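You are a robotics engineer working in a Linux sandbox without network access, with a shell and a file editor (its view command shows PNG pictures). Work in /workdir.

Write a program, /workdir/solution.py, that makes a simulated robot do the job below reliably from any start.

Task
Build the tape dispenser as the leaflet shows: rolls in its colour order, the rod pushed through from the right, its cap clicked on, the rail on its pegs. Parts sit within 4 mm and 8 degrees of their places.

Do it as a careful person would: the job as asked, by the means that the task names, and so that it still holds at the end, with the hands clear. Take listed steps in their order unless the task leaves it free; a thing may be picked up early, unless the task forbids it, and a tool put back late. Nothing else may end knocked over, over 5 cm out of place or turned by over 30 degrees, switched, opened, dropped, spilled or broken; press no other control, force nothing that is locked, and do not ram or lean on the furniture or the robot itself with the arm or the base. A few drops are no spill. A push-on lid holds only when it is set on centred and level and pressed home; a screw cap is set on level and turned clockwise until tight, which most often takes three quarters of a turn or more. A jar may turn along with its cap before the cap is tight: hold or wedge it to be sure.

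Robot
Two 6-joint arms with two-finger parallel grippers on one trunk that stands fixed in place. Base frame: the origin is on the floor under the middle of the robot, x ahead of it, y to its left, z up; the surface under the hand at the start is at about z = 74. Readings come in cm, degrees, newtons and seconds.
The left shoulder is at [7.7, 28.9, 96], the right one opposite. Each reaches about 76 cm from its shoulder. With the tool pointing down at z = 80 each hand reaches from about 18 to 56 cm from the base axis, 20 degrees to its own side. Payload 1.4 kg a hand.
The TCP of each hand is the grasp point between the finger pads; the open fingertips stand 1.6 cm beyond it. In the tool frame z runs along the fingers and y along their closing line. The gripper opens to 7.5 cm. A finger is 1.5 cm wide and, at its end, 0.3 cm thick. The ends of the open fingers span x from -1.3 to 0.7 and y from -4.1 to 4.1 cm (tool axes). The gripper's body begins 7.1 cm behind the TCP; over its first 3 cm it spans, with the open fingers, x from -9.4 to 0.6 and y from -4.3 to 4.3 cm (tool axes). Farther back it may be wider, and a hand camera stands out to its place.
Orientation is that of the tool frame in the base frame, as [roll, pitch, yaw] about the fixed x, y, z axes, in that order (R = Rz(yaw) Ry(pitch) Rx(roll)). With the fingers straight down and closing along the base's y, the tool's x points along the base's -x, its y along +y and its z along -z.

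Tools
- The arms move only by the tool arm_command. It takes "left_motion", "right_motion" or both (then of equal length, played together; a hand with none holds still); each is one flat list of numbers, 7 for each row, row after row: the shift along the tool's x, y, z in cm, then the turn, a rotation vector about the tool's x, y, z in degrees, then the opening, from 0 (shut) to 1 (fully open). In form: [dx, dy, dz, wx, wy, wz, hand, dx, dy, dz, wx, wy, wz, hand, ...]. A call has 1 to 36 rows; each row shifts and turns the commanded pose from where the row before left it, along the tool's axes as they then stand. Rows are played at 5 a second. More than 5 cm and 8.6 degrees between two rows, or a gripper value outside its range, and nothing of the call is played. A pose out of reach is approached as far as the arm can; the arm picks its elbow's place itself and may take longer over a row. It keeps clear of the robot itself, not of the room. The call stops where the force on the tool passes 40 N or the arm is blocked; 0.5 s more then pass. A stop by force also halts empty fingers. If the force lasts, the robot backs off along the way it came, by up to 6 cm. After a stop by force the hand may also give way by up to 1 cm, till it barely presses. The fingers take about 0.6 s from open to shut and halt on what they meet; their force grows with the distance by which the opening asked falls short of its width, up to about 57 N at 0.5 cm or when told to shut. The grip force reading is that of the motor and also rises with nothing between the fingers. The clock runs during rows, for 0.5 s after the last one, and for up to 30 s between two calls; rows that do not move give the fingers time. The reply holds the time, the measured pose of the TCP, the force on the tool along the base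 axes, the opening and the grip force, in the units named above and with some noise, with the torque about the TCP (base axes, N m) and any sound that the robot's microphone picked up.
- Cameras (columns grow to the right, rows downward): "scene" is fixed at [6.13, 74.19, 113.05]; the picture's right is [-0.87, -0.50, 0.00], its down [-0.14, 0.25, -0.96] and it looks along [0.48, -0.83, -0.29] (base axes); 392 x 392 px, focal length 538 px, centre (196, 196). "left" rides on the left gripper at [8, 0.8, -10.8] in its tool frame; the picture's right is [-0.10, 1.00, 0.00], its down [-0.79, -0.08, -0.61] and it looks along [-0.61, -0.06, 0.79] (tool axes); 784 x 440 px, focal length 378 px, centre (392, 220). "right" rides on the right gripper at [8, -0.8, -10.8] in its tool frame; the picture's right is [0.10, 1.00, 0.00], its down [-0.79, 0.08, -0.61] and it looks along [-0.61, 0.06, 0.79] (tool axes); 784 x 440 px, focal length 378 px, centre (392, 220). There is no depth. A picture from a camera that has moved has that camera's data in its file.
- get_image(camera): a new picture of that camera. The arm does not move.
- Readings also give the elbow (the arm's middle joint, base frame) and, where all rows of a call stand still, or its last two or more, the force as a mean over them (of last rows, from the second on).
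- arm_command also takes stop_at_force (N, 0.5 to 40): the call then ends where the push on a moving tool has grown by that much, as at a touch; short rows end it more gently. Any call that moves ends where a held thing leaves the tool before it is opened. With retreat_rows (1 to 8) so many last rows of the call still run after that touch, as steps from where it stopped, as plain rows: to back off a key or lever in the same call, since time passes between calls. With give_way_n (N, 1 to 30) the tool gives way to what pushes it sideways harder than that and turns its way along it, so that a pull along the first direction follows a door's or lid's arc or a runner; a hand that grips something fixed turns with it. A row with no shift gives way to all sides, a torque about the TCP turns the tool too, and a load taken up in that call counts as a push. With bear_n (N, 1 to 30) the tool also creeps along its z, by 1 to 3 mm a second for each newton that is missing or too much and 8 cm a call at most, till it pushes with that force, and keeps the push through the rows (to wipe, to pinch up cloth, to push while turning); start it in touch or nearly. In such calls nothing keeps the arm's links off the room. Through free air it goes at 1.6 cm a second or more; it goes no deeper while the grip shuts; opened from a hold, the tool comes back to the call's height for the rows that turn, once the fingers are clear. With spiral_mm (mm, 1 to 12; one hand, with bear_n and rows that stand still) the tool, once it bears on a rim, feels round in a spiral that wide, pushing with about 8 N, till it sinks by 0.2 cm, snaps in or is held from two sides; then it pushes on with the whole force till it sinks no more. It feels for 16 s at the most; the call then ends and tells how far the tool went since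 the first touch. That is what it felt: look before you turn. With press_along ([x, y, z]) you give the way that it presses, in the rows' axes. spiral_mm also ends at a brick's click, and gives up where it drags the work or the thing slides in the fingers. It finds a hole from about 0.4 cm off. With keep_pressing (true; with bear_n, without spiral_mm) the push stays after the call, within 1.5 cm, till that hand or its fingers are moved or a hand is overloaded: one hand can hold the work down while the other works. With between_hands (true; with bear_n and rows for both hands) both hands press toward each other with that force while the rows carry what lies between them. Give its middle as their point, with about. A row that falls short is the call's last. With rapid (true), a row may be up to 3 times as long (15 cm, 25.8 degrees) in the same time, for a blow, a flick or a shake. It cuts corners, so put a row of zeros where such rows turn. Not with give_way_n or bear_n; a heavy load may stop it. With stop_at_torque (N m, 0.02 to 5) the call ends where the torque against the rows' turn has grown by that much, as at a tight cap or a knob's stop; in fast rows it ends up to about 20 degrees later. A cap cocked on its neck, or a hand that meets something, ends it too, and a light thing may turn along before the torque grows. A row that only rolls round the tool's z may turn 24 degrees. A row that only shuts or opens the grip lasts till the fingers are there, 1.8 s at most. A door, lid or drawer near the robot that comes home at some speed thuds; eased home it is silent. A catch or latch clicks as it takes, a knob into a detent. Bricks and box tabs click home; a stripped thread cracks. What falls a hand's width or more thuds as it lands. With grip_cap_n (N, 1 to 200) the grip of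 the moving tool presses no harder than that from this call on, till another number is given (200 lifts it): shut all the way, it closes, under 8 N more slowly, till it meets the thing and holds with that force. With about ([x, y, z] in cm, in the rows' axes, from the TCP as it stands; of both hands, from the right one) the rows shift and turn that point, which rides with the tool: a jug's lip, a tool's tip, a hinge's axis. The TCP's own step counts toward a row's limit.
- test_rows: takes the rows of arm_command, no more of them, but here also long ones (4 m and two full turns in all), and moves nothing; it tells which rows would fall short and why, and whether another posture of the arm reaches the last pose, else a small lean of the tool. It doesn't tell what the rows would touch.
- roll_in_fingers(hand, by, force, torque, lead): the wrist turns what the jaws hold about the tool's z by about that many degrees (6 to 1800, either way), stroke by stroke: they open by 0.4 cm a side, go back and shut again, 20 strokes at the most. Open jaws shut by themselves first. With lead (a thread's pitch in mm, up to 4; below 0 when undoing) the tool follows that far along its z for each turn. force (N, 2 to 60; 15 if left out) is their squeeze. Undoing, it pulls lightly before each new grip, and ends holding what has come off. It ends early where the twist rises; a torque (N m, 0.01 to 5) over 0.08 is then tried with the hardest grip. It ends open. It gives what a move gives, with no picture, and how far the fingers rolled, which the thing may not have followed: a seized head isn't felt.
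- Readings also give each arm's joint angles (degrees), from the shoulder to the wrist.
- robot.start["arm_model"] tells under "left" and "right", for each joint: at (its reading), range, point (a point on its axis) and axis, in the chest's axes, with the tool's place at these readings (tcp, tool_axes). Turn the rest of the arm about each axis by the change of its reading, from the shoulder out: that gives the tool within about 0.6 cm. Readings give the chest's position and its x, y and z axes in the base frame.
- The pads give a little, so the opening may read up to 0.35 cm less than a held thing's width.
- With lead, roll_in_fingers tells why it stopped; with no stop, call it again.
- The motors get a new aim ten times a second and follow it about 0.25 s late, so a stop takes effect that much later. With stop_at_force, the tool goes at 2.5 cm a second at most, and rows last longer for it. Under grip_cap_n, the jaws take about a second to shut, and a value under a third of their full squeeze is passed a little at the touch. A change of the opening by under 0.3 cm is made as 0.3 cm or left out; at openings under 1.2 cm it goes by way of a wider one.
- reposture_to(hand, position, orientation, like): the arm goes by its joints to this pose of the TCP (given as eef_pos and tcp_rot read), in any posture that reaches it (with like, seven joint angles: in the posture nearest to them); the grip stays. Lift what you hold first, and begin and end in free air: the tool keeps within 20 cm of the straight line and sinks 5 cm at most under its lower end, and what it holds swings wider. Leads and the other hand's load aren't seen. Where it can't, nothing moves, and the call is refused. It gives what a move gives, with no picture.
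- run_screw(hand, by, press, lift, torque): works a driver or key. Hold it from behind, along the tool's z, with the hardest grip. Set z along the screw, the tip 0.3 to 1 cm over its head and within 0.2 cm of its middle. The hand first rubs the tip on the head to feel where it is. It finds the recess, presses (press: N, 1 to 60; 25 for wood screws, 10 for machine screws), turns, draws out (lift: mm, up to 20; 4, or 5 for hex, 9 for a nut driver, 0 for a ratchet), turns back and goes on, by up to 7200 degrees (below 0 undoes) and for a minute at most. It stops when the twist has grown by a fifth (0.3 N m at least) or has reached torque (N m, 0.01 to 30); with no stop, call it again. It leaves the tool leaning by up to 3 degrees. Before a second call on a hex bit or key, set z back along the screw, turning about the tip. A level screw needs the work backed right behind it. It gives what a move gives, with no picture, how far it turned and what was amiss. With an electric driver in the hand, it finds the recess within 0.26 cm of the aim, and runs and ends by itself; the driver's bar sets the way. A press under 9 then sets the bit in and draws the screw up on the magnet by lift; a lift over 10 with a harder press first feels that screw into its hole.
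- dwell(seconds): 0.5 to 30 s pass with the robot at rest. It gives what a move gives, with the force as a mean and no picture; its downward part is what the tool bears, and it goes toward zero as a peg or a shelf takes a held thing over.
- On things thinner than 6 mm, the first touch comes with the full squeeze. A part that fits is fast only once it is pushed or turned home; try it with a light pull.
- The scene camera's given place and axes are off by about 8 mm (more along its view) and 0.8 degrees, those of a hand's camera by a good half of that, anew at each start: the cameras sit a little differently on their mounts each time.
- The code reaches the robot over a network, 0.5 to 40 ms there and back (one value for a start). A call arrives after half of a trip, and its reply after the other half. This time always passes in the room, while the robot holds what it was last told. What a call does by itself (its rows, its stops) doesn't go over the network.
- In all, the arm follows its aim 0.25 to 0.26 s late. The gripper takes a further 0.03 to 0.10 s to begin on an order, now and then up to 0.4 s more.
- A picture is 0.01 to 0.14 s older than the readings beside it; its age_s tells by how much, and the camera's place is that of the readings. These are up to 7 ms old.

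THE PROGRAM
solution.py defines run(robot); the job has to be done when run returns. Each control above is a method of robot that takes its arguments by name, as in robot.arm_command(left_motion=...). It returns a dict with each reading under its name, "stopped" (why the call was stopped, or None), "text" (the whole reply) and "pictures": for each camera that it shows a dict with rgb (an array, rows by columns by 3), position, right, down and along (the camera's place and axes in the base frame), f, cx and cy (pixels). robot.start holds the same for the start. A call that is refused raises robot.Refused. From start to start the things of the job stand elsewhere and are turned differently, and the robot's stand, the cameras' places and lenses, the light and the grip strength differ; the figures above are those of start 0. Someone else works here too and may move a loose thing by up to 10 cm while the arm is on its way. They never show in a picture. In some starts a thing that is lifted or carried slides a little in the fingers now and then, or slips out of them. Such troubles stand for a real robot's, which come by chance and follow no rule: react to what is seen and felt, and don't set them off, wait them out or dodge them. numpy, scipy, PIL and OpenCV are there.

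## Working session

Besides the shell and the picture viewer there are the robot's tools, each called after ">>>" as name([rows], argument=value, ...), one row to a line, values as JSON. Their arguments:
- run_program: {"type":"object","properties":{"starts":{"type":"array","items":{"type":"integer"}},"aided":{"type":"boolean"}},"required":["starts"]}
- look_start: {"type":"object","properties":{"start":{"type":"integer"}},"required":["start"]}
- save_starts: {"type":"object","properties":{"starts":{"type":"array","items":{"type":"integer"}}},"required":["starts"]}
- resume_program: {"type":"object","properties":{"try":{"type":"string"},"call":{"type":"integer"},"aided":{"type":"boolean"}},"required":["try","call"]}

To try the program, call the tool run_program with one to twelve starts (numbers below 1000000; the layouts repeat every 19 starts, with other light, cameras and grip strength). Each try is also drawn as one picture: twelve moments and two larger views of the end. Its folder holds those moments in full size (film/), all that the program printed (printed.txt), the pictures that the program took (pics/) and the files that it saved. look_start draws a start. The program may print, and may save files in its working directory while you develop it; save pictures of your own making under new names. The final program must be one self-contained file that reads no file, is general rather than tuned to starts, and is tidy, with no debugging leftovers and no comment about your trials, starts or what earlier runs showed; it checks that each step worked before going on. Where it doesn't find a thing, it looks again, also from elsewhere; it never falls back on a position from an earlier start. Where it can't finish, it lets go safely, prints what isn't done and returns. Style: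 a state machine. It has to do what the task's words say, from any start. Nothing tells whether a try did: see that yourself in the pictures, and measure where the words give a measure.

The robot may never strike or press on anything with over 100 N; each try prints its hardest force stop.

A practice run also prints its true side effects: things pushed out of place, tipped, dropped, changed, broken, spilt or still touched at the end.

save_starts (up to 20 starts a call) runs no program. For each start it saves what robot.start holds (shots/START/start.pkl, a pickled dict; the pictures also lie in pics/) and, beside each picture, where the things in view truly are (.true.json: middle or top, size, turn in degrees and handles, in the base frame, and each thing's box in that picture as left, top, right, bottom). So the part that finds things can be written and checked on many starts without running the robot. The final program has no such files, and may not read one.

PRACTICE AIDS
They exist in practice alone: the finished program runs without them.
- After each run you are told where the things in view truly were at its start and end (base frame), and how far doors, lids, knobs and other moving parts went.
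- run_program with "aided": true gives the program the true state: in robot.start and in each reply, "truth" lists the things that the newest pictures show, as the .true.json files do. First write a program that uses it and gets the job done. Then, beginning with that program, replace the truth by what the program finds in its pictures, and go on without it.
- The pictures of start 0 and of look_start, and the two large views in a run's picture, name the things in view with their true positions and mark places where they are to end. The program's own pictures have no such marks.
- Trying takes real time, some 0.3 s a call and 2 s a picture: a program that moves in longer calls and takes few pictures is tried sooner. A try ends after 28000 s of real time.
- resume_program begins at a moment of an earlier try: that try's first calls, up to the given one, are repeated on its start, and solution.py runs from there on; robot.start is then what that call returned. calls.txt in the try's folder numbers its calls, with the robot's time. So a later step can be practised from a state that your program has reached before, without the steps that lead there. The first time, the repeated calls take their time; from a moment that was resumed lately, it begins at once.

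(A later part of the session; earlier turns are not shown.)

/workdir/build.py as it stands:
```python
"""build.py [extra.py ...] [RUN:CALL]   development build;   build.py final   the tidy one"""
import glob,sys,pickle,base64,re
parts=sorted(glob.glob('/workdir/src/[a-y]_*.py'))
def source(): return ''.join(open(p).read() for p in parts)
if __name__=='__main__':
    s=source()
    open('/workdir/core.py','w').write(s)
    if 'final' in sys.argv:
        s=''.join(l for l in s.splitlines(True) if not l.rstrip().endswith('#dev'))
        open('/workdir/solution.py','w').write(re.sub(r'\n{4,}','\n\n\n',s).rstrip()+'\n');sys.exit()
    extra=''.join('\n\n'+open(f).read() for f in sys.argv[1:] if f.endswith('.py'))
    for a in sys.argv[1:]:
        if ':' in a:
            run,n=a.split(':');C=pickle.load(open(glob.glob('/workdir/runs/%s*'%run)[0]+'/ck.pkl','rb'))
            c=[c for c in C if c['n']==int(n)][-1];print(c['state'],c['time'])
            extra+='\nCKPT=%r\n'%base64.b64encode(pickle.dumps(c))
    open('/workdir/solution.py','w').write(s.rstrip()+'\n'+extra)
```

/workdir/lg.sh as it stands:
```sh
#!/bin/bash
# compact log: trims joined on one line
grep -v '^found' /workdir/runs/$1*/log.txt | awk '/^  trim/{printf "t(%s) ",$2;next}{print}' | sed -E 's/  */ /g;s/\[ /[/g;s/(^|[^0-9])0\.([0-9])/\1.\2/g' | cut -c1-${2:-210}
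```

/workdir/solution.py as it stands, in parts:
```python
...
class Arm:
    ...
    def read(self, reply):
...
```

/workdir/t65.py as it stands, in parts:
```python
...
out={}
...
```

>>> run_program(starts=[90,91,92,93,94,95,96,97,98,99])

```text
start 90: the program ran to its end; ended at 763 s after 358 calls; force stops 0; side effects: none; picture: runs/065_start90/film.png
truly, at the start (base frame, cm): dispenser base middle [43.4, -3.4, 76.8], turned 103.0 degrees; divider middle [40.6, 30.2, 78.5], turned -90.0 degrees; divider middle [40.6, 26.2, 78.5], turned -90.0 degrees; divider middle [40.6, 22.2, 78.5], turned -90.0 degrees; divider middle [40.6, 18.2, 78.5], turned -90.0 degrees; divider middle [40.6, 14.2, 78.5], turned -90.0 degrees; divider middle [40.6, 10.2, 78.5], turned -90.0 degrees; washi tape middle [27.2, -35.6, 77.2], turned -178.0 degrees; washi tape middle [27.2, -46.8, 77.2], turned -178.0 degrees; washi tape middle [27.1, -24.4, 77.2], turned -178.0 degrees; washi tape middle [27.2, -41.2, 77.2], turned -178.0 degrees; washi tape middle [27.1, -30.0, 77.2], turned -178.0 degrees; dispenser rod middle [45.2, -35.0, 76.2], turned -98.0 degrees; front rail middle [24.5, -2.9, 76.3], turned 66.0 degrees; end cap middle [27.6, 14.1, 76.2], turned -90.0 degrees; blue project board middle [32.6, -8.4, 75.1], turned -90.0 degrees
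truly, at the end (base frame, cm): dispenser base middle [30.1, 0.2, 76.8], turned -95.0 degrees; divider middle [32.1, 8.9, 80.0], turned -95.0 degrees; divider middle [31.7, 4.9, 80.0], turned -95.0 degrees; divider middle [31.5, 1.5, 80.0], turned -95.0 degrees; divider middle [31.1, -1.9, 80.0], turned -95.0 degrees; divider middle [30.8, -5.2, 80.0], turned -95.0 degrees; divider middle [30.5, -8.7, 80.0], turned -95.0 degrees; washi tape middle [31.9, 7.0, 79.8], turned -5.0 degrees; washi tape middle [31.6, 3.2, 79.8], turned -5.0 degrees; washi tape middle [31.3, -0.2, 79.8], turned -5.0 degrees; washi tape middle [31.0, -3.5, 79.8], turned -5.0 degrees; washi tape middle [30.7, -6.9, 79.8], turned -5.0 degrees; dispenser rod middle [45.2, -35.0, 76.2], turned 0.0 degrees; front rail middle [21.0, 13.8, 76.3], turned 91.0 degrees; end cap middle [27.6, 14.1, 76.2], turned -90.0 degrees; folded teal t-shirt middle [49.6, -68.2, 77.1], turned -89.0 degrees
take_rod: the rod does not show in the fingers
take_rod: the rod does not show in the fingers
take_rod: the rod does not show in the fingers
take_rod: the rod does not show in the fingers
take_rod: the rod does not show in the fingers
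take_rod: the rod does not show in the fingers
take_rod: the rod does not show in the fingers
Not done: the rod is not built in; the cap is not built in; the rail is not built in; the rod is not home; the cap is not clicked on.

start 91: the program ran to its end; ended at 1073 s after 609 calls; force stops 0; side effects: none; picture: runs/065_start91/film.png
truly, at the start (base frame, cm): dispenser base middle [37.6, 13.8, 76.8], turned 99.0 degrees; divider middle [40.2, 51.6, 78.5], turned -90.0 degrees; divider middle [40.2, 47.6, 78.5], turned -90.0 degrees; divider middle [40.2, 43.6, 78.5], turned -90.0 degrees; divider middle [40.2, 39.6, 78.5], turned -90.0 degrees; divider middle [40.2, 35.6, 78.5], turned -90.0 degrees; divider middle [40.2, 31.6, 78.5], turned -90.0 degrees; washi tape middle [26.8, -14.1, 77.2], turned 179.0 degrees; washi tape middle [26.8, -25.3, 77.2], turned 179.0 degrees; washi tape middle [26.8, -2.9, 77.2], turned 179.0 degrees; washi tape middle [26.8, -19.7, 77.2], turned 179.0 degrees; washi tape middle [26.8, -8.5, 77.2], turned 179.0 degrees; dispenser rod middle [44.8, -13.6, 76.2], turned -93.0 degrees; front rail middle [21.2, 14.3, 76.3], turned -63.0 degrees; end cap middle [27.2, 35.6, 76.2], turned -90.0 degrees; blue project board middle [32.2, 13.1, 75.1], turned -90.0 degrees
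truly, at the end (base frame, cm): dispenser base middle [36.8, 2.2, 76.8], turned -94.0 degrees; divider middle [38.6, 10.7, 80.0], turned 86.0 degrees; divider middle [38.4, 7.2, 80.0], turned 86.0 degrees; divider middle [38.1, 3.9, 80.0], turned 86.0 degrees; divider middle [37.9, 0.5, 80.0], turned 86.0 degrees; divider middle [37.6, -3.0, 80.0], turned 86.0 degrees; divider middle [37.4, -6.3, 80.0], turned -94.0 degrees; washi tape middle [38.5, 8.7, 79.8], turned 176.0 degrees; washi tape middle [38.2, 5.5, 79.8], turned -4.0 degrees; washi tape middle [38.0, 2.4, 79.8], turned -4.0 degrees; washi tape middle [37.8, -1.0, 79.8], turned -4.0 degrees; washi tape middle [37.5, -4.6, 79.8], turned 176.0 degrees; dispenser rod middle [38.1, 1.8, 79.8], turned -4.0 degrees; front rail middle [33.2, 2.5, 79.0], turned -94.0 degrees; end cap middle [38.8, 12.0, 79.8], turned -4.0 degrees; folded teal t-shirt middle [49.6, -48.2, 77.1], turned -89.0 degrees
The dispenser is built.

start 92: the program ran to its end; ended at 1004 s after 580 calls; force stops 0; side effects: none; picture: runs/065_start92/film.png
truly, at the start (base frame, cm): dispenser base middle [39.3, 12.4, 76.8], turned -75.0 degrees; divider middle [39.0, 48.8, 78.5], turned -89.0 degrees; divider middle [39.1, 44.8, 78.5], turned -89.0 degrees; divider middle [39.2, 40.8, 78.5], turned -89.0 degrees; divider middle [39.3, 36.8, 78.5], turned -89.0 degrees; divider middle [39.4, 32.8, 78.5], turned -89.0 degrees; divider middle [39.5, 28.8, 78.5], turned -89.0 degrees; washi tape middle [27.1, -17.2, 77.2], turned -179.0 degrees; washi tape middle [27.4, -28.4, 77.2], turned -179.0 degrees; washi tape middle [26.8, -6.0, 77.2], turned -179.0 degrees; washi tape middle [27.2, -22.8, 77.2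], turned -179.0 degrees; washi tape middle [26.9, -11.6, 77.2], turned -179.0 degrees; dispenser rod middle [45.1, -16.2, 76.2], turned -94.0 degrees; front rail middle [26.3, 6.3, 76.3], turned 97.0 degrees; end cap middle [26.4, 32.5, 76.2], turned -89.0 degrees; blue project board middle [31.9, 10.1, 75.1], turned -89.0 degrees
truly, at the end (base frame, cm): dispenser base middle [37.0, 3.3, 76.8], turned -93.0 degrees; divider middle [38.7, 11.6, 80.0], turned 87.0 degrees; divider middle [38.5, 8.3, 80.0], turned 87.0 degrees; divider middle [38.3, 5.0, 80.0], turned 87.0 degrees; divider middle [38.2, 1.5, 80.0], turned 87.0 degrees; divider middle [38.0, -1.8, 80.0], turned -93.0 degrees; divider middle [37.8, -5.3, 80.0], turned -93.0 degrees; washi tape middle [38.6, 10.0, 79.8], turned -3.0 degrees; washi tape middle [38.4, 6.8, 79.8], turned -3.0 degrees; washi tape middle [38.3, 3.4, 79.8], turned -3.0 degrees; washi tape middle [38.0, 0.0, 79.8], turned -3.0 degrees; washi tape middle [37.8, -3.3, 79.8], turned -3.0 degrees; dispenser rod middle [38.3, 2.7, 79.8], turned -3.0 degrees; front rail middle [33.4, 3.5, 79.0], turned 87.0 degrees; end cap middle [38.8, 13.0, 79.8], turned 178.0 degrees; folded teal t-shirt middle [49.5, -48.2, 77.1], turned -89.0 degrees
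The dispenser is built.

start 93: the program ran to its end; ended at 1214 s after 710 calls; force stops 0; side effects: none; picture: runs/065_start93/film.png
truly, at the start (base frame, cm): dispenser base middle [43.2, -5.8, 76.8], turned 71.0 degrees; divider middle [45.6, 29.0, 78.5], turned -89.0 degrees; divider middle [45.7, 25.0, 78.5], turned -89.0 degrees; divider middle [45.7, 21.0, 78.5], turned -89.0 degrees; divider middle [45.8, 17.0, 78.5], turned -89.0 degrees; divider middle [45.8, 13.0, 78.5], turned -89.0 degrees; divider middle [45.9, 9.0, 78.5], turned -89.0 degrees; washi tape middle [32.9, -36.8, 77.2], turned -179.0 degrees; washi tape middle [33.0, -48.0, 77.2], turned -179.0 degrees; washi tape middle [32.8, -25.6, 77.2], turned -179.0 degrees; washi tape middle [33.0, -42.4, 77.2], turned -179.0 degrees; washi tape middle [32.8, -31.2, 77.2], turned -179.0 degrees; dispenser rod middle [50.9, -36.1, 76.2], turned -93.0 degrees; front rail middle [31.7, -11.7, 76.3], turned -93.0 degrees; end cap middle [32.8, 12.9, 76.2], turned -89.0 degrees; blue project board middle [38.1, -9.6, 75.1], turned -89.0 degrees
truly, at the end (base frame, cm): dispenser base middle [32.0, -0.1, 76.8], turned -94.0 degrees; divider middle [33.8, 8.2, 80.0], turned -94.0 degrees; divider middle [33.5, 4.8, 80.0], turned -94.0 degrees; divider middle [33.3, 1.5, 80.0], turned -94.0 degrees; divider middle [33.1, -1.9, 80.0], turned -94.0 degrees; divider middle [32.9, -5.3, 80.0], turned -94.0 degrees; divider middle [32.6, -8.7, 80.0], turned -94.0 degrees; washi tape middle [33.6, 6.6, 79.8], turned -4.0 degrees; washi tape middle [33.4, 3.3, 79.8], turned -4.0 degrees; washi tape middle [33.1, 0.0, 79.8], turned -4.0 degrees; washi tape middle [33.0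, -3.4, 79.8], turned -4.0 degrees; washi tape middle [32.7, -6.8, 79.8], turned -4.0 degrees; dispenser rod middle [33.3, -0.7, 79.8], turned -4.0 degrees; front rail middle [28.4, 0.1, 79.0], turned -94.0 degrees; end cap middle [34.0, 9.5, 79.8], turned 176.0 degrees; blue project board middle [38.1, -9.5, 75.1], turned -89.0 degrees
set_rail: the rail does not go onto its pegs
set_rail: the rail does not go onto its pegs
The dispenser is built.

start 94: the program ran to its end; ended at 1495 s after 857 calls; force stops 0; side effects: none; picture: runs/065_start94/film.png
truly, at the start (base frame, cm): dispenser base middle [43.8, -12.8, 76.8], turned -91.0 degrees; divider middle [41.0, 29.1, 78.5], turned -91.0 degrees; divider middle [41.0, 25.1, 78.5], turned -91.0 degrees; divider middle [41.0, 21.1, 78.5], turned -91.0 degrees; divider middle [40.9, 17.1, 78.5], turned -91.0 degrees; divider middle [40.9, 13.1, 78.5], turned -91.0 degrees; divider middle [40.8, 9.1, 78.5], turned -91.0 degrees; washi tape middle [26.9, -36.5, 77.2], turned 175.0 degrees; washi tape middle [26.8, -47.7, 77.2], turned 175.0 degrees; washi tape middle [27.0, -25.3, 77.2], turned 175.0 degrees; washi tape middle [26.9, -42.1, 77.2], turned 175.0 degrees; washi tape middle [27.0, -30.9, 77.2], turned 175.0 degrees; dispenser rod middle [44.9, -36.2, 76.2], turned -98.0 degrees; front rail middle [21.9, -6.3, 76.3], turned 102.0 degrees; end cap middle [27.9, 13.2, 76.2], turned -91.0 degrees; blue project board middle [32.7, -9.3, 75.1], turned -91.0 degrees
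truly, at the end (base frame, cm): dispenser base middle [29.1, 0.2, 76.8], turned -94.0 degrees; divider middle [30.9, 8.5, 80.0], turned -94.0 degrees; divider middle [30.7, 5.2, 80.0], turned -94.0 degrees; divider middle [30.5, 1.8, 80.0], turned -94.0 degrees; divider middle [30.2, -1.6, 80.0], turned -94.0 degrees; divider middle [30.0, -4.9, 80.0], turned -94.0 degrees; divider middle [29.7, -8.4, 80.0], turned -94.0 degrees; washi tape middle [30.8, 6.8, 79.8], turned -4.0 degrees; washi tape middle [30.5, 3.6, 79.8], turned 176.0 degrees; washi tape middle [30.3, 0.3, 79.8], turned -4.0 degrees; washi tape middle [30.1, -3.1, 79.8], turned 176.0 degrees; washi tape middle [29.9, -6.5, 79.8], turned -4.0 degrees; dispenser rod middle [30.4, -0.3, 79.8], turned -4.0 degrees; front rail middle [25.5, 0.4, 79.0], turned 86.0 degrees; end cap middle [31.2, 9.9, 79.8], turned -4.0 degrees; blue project board middle [32.7, -9.2, 75.1], turned -91.0 degrees
place_base: the base is not where it was
set_rail: the rail does not go onto its pegs
set_rail: the rail does not go onto its pegs
set_rail: the rail does not go onto its pegs
The dispenser is built.

start 95: the program ran to its end; ended at 1025 s after 586 calls; force stops 0; side effects: none; picture: runs/065_start95/film.png
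truly, at the start (base frame, cm): dispenser base middle [50.5, 1.6, 76.8], turned -95.0 degrees; divider middle [48.8, 33.8, 78.5], turned -89.0 degrees; divider middle [48.9, 29.8, 78.5], turned -89.0 degrees; divider middle [48.9, 25.8, 78.5], turned -89.0 degrees; divider middle [48.9, 21.8, 78.5], turned -89.0 degrees; divider middle [49.0, 17.8, 78.5], turned -89.0 degrees; divider middle [49.0, 13.8, 78.5], turned -89.0 degrees; washi tape middle [36.0, -32.0, 77.2], turned -176.0 degrees; washi tape middle [36.1, -43.2, 77.2], turned -176.0 degrees; washi tape middle [35.9, -20.8, 77.2], turned -176.0 degrees; washi tape middle [36.1, -37.6, 77.2], turned -176.0 degrees; washi tape middle [35.9, -26.4, 77.2], turned -176.0 degrees; dispenser rod middle [54.0, -31.4, 76.2], turned -96.0 degrees; front rail middle [37.8, 2.1, 76.3], turned 106.0 degrees; end cap middle [36.0, 17.6, 76.2], turned -89.0 degrees; blue project board middle [41.2, -4.8, 75.1], turned -89.0 degrees
truly, at the end (base frame, cm): dispenser base middle [32.2, 2.2, 76.8], turned -94.0 degrees; divider middle [33.9, 10.7, 80.0], turned 87.0 degrees; divider middle [33.6, 7.3, 80.0], turned -93.0 degrees; divider middle [33.5, 3.9, 80.0], turned -94.0 degrees; divider middle [33.3, 0.5, 80.0], turned -93.0 degrees; divider middle [33.1, -2.9, 80.0], turned -94.0 degrees; divider middle [32.9, -6.3, 80.0], turned -94.0 degrees; washi tape middle [33.8, 9.1, 79.8], turned -4.0 degrees; washi tape middle [33.6, 5.7, 79.8], turned 176.0 degrees; washi tape middle [33.3, 2.4, 79.8], turned -4.0 degrees; washi tape middle [33.2, -1.0, 79.8], turned 176.0 degrees; washi tape middle [32.9, -4.4, 79.8], turned 176.0 degrees; dispenser rod middle [33.3, 1.8, 79.8], turned 177.0 degrees; front rail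 middle [28.5, 2.4, 79.0], turned -94.0 degrees; end cap middle [33.9, 12.1, 79.8], turned 177.0 degrees; blue project board middle [41.2, -4.7, 75.1], turned -89.0 degrees
place_base: the base is not where it was
The dispenser is built.

start 96: the program ran to its end; ended at 1035 s after 634 calls; force stops 0; side effects: none; picture: runs/065_start96/film.png
truly, at the start (base frame, cm): dispenser base middle [38.3, -3.0, 76.8], turned 150.0 degrees; divider middle [40.3, 35.0, 78.5], turned -91.0 degrees; divider middle [40.3, 31.0, 78.5], turned -91.0 degrees; divider middle [40.2, 27.0, 78.5], turned -91.0 degrees; divider middle [40.2, 23.0, 78.5], turned -91.0 degrees; divider middle [40.1, 19.0, 78.5], turned -91.0 degrees; divider middle [40.1, 15.0, 78.5], turned -91.0 degrees; washi tape middle [26.0, -30.5, 77.2], turned 178.0 degrees; washi tape middle [25.8, -41.7, 77.2], turned 178.0 degrees; washi tape middle [26.1, -19.3, 77.2], turned 178.0 degrees; washi tape middle [25.9, -36.1, 77.2], turned 178.0 degrees; washi tape middle [26.0, -24.9, 77.2], turned 178.0 degrees; dispenser rod middle [44.0, -30.2, 76.2], turned -95.0 degrees; front rail middle [23.3, -1.8, 76.3], turned -91.0 degrees; end cap middle [27.1, 19.2, 76.2], turned -91.0 degrees; blue project board middle [31.8, -3.4, 75.1], turned -91.0 degrees
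truly, at the end (base frame, cm): dispenser base middle [33.6, 2.2, 76.8], turned -95.0 degrees; divider middle [35.6, 10.6, 80.0], turned 85.0 degrees; divider middle [35.3, 7.2, 80.0], turned -94.0 degrees; divider middle [35.0, 3.9, 80.0], turned -95.0 degrees; divider middle [34.7, 0.5, 80.0], turned -94.0 degrees; divider middle [34.5, -2.9, 80.0], turned -95.0 degrees; divider middle [34.2, -6.3, 80.0], turned -95.0 degrees; washi tape middle [35.4, 9.0, 79.8], turned -5.0 degrees; washi tape middle [35.1, 5.7, 79.8], turned -5.0 degrees; washi tape middle [34.9, 2.3, 79.8], turned -5.0 degrees; washi tape middle [34.6, -1.1, 79.8], turned -5.0 degrees; washi tape middle [34.3, -4.5, 79.8], turned -5.0 degrees; dispenser rod middle [35.0, 1.9, 79.8], turned -5.0 degrees; front rail middle [30.1, 2.5, 79.0], turned -95.0 degrees; end cap middle [35.8, 12.1, 79.8], turned -5.0 degrees; blue project board middle [31.8, -3.3, 75.1], turned -91.0 degrees
The dispenser is built.

start 97: the program ran to its end; ended at 1025 s after 581 calls; force stops 0; side effects: none; picture: runs/065_start97/film.png
truly, at the start (base frame, cm): dispenser base middle [42.5, 16.4, 76.8], turned -110.0 degrees; divider middle [40.0, 52.1, 78.5], turned -90.0 degrees; divider middle [40.0, 48.1, 78.5], turned -90.0 degrees; divider middle [40.0, 44.1, 78.5], turned -90.0 degrees; divider middle [40.0, 40.1, 78.5], turned -90.0 degrees; divider middle [40.0, 36.1, 78.5], turned -90.0 degrees; divider middle [40.0, 32.1, 78.5], turned -90.0 degrees; washi tape middle [26.4, -13.6, 77.2], turned -180.0 degrees; washi tape middle [26.4, -24.8, 77.2], turned -180.0 degrees; washi tape middle [26.4, -2.4, 77.2], turned -180.0 degrees; washi tape middle [26.4, -19.2, 77.2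], turned -180.0 degrees; washi tape middle [26.4, -8.0, 77.2], turned -180.0 degrees; dispenser rod middle [44.4, -13.2, 76.2], turned -98.0 degrees; front rail middle [26.1, 11.8, 76.3], turned 60.0 degrees; end cap middle [27.0, 36.1, 76.2], turned -90.0 degrees; blue project board middle [32.0, 13.6, 75.1], turned -90.0 degrees
truly, at the end (base frame, cm): dispenser base middle [37.1, 3.0, 76.8], turned -95.0 degrees; divider middle [39.0, 11.4, 80.0], turned 85.0 degrees; divider middle [38.7, 8.0, 80.0], turned 85.0 degrees; divider middle [38.5, 4.6, 80.0], turned 86.0 degrees; divider middle [38.2, 1.2, 80.0], turned 85.0 degrees; divider middle [37.9, -2.2, 80.0], turned 85.0 degrees; divider middle [37.6, -5.6, 80.0], turned 85.0 degrees; washi tape middle [38.8, 9.5, 79.8], turned -5.0 degrees; washi tape middle [38.6, 6.5, 79.8], turned -5.0 degrees; washi tape middle [38.3, 3.1, 79.8], turned -5.0 degrees; washi tape middle [38.0, -0.3, 79.8], turned -5.0 degrees; washi tape middle [37.8, -3.7, 79.8], turned -5.0 degrees; dispenser rod middle [38.3, 2.5, 79.8], turned 175.0 degrees; front rail middle [33.5, 3.2, 79.0], turned -95.0 degrees; end cap middle [39.2, 12.7, 79.8], turned 175.0 degrees; blue project board middle [32.0, 13.7, 75.1], turned -90.0 degrees
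The dispenser is built.

start 98: the program ran to its end; ended at 1217 s after 719 calls; force stops 0; side effects: none; picture: runs/065_start98/film.png
truly, at the start (base frame, cm): dispenser base middle [36.9, -11.3, 76.8], turned -90.0 degrees; divider middle [41.7, 36.0, 78.5], turned -90.0 degrees; divider middle [41.6, 32.0, 78.5], turned -90.0 degrees; divider middle [41.6, 28.0, 78.5], turned -90.0 degrees; divider middle [41.6, 24.0, 78.5], turned -90.0 degrees; divider middle [41.6, 20.0, 78.5], turned -90.0 degrees; divider middle [41.5, 16.0, 78.5], turned -90.0 degrees; washi tape middle [27.7, -29.6, 77.2], turned 175.0 degrees; washi tape middle [27.6, -40.8, 77.2], turned 175.0 degrees; washi tape middle [27.8, -18.4, 77.2], turned 175.0 degrees; washi tape middle [27.7, -35.2, 77.2], turned 175.0 degrees; washi tape middle [27.7, -24.0, 77.2], turned 175.0 degrees; dispenser rod middle [45.7, -29.3, 76.2], turned -92.0 degrees; front rail middle [24.0, 4.9, 76.3], turned -59.0 degrees; end cap middle [28.6, 20.0, 76.2], turned -90.0 degrees; blue project board middle [33.4, -2.5, 75.1], turned -90.0 degrees
truly, at the end (base frame, cm): dispenser base middle [37.6, 2.5, 76.8], turned -95.0 degrees; divider middle [39.6, 10.9, 80.0], turned 84.0 degrees; divider middle [39.3, 7.5, 80.0], turned 85.0 degrees; divider middle [39.0, 4.1, 80.0], turned -95.0 degrees; divider middle [38.6, 0.8, 80.0], turned -95.0 degrees; divider middle [38.3, -2.6, 80.0], turned -95.0 degrees; divider middle [38.0, -6.0, 80.0], turned -95.0 degrees; washi tape middle [39.4, 9.1, 79.8], turned -5.0 degrees; washi tape middle [39.1, 5.9, 79.8], turned -5.0 degrees; washi tape middle [38.8, 2.7, 79.8], turned -5.0 degrees; washi tape middle [38.4, -0.8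, 79.8], turned -5.0 degrees; washi tape middle [38.2, -4.1, 79.8], turned -5.0 degrees; dispenser rod middle [38.9, 2.1, 79.8], turned -6.0 degrees; front rail middle [33.9, 2.9, 79.0], turned -95.0 degrees; end cap middle [39.9, 12.3, 79.8], turned -6.0 degrees; folded teal t-shirt middle [49.5, -63.2, 77.1], turned -89.0 degrees
place_base: the base is not where it was
set_rail: the rail does not go onto its pegs
The dispenser is built.

start 99: the program ran to its end; ended at 1372 s after 776 calls; force stops 0; side effects: none; picture: runs/065_start99/film.png
truly, at the start (base frame, cm): dispenser base middle [53.1, 7.2, 76.8], turned 103.0 degrees; divider middle [49.4, 46.9, 78.5], turned -90.0 degrees; divider middle [49.4, 42.9, 78.5], turned -90.0 degrees; divider middle [49.5, 38.9, 78.5], turned -90.0 degrees; divider middle [49.5, 34.9, 78.5], turned -90.0 degrees; divider middle [49.5, 30.9, 78.5], turned -90.0 degrees; divider middle [49.6, 26.9, 78.5], turned -90.0 degrees; washi tape middle [36.4, -18.9, 77.2], turned 178.0 degrees; washi tape middle [36.5, -30.1, 77.2], turned 178.0 degrees; washi tape middle [36.4, -7.7, 77.2], turned 178.0 degrees; washi tape middle [36.5, -24.5, 77.2], turned 178.0 degrees; washi tape middle [36.4, -13.3, 77.2], turned 178.0 degrees; dispenser rod middle [54.4, -18.2, 76.2], turned -98.0 degrees; front rail middle [35.0, 18.8, 76.3], turned -69.0 degrees; end cap middle [36.5, 30.8, 76.2], turned -90.0 degrees; folded teal t-shirt middle [59.6, -53.2, 77.1], turned -89.0 degrees
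truly, at the end (base frame, cm): dispenser base middle [28.1, 3.5, 76.8], turned -94.0 degrees; divider middle [30.0, 11.9, 80.0], turned 86.0 degrees; divider middle [29.7, 8.5, 80.0], turned 86.0 degrees; divider middle [29.5, 5.1, 80.0], turned 86.0 degrees; divider middle [29.2, 1.7, 80.0], turned 86.0 degrees; divider middle [29.0, -1.7, 80.0], turned -94.0 degrees; divider middle [28.7, -5.1, 80.0], turned -94.0 degrees; washi tape middle [29.8, 10.0, 79.8], turned -4.0 degrees; washi tape middle [29.6, 6.9, 79.8], turned -4.0 degrees; washi tape middle [29.3, 3.6, 79.8], turned 176.0 degrees; washi tape middle [29.1, 0.2, 79.8], turned 176.0 degrees; washi tape middle [28.8, -3.2, 79.8], turned 176.0 degrees; dispenser rod middle [29.4, 3.0, 79.8], turned -4.0 degrees; front rail middle [24.5, 3.7, 79.0], turned -94.0 degrees; end cap middle [30.2, 13.2, 79.8], turned -4.0 degrees; blue project board middle [41.8, 8.5, 75.1], turned -90.0 degrees
set_divider: the divider does not go into its slot
set_rail: the rail does not go onto its pegs
set_rail: the rail does not go onto its pegs
The dispenser is built.
```

```bash
cd /workdir && ls runs/065_start90 runs/065_start90/pics | head -30; ls runs/065_start90/pics | wc -l; sed -n 1,3p runs/065_start90/calls.txt | cut -c1-300; tail -5 runs/065_start90/calls.txt | cut -c1-300
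```

```text
runs/065_start90:
calls.txt
film
film.png
pics
printed.txt
solution.py

runs/065_start90/pics:
000_left.json
000_left.png
000_right.json
000_right.png
000_scene.json
000_scene.png
002_left.json
002_left.png
005_right.json
005_right.png
011_left.json
011_left.png
013_left.json
013_left.png
016_left.json
016_left.png
018_left.json
018_left.png
021_left.json
021_left.png
025_right.json
214
1 3.1 s arm_command
2 3.1 s get_image
3 5.6 s arm_command
354 757.1 s arm_command
355 757.9 s arm_command
356 758.8 s arm_command
357 760.7 s arm_command
358 763.1 s arm_command
```

View /workdir/runs/065_start90/film.png

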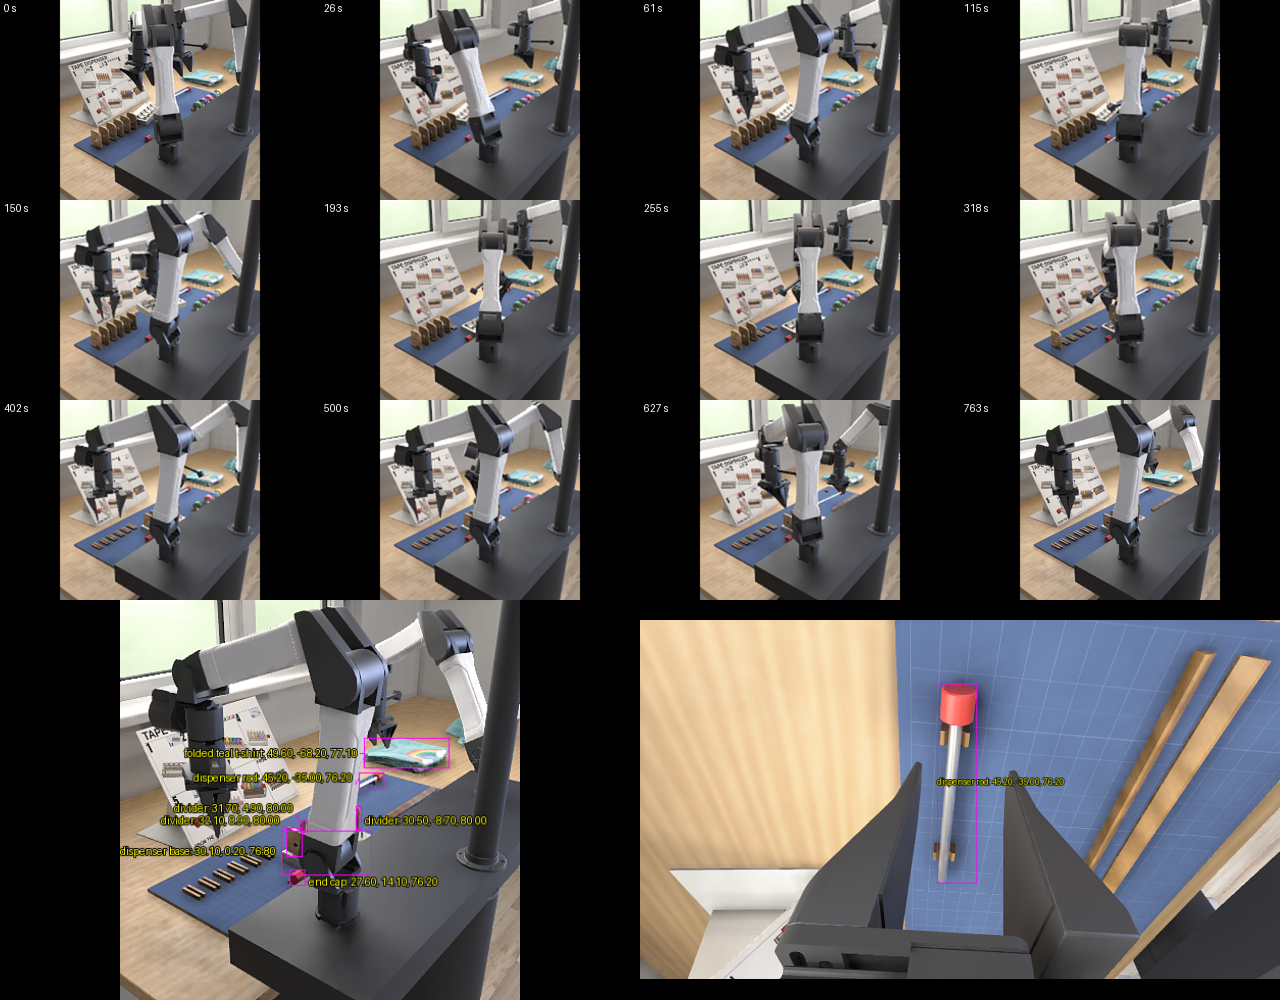

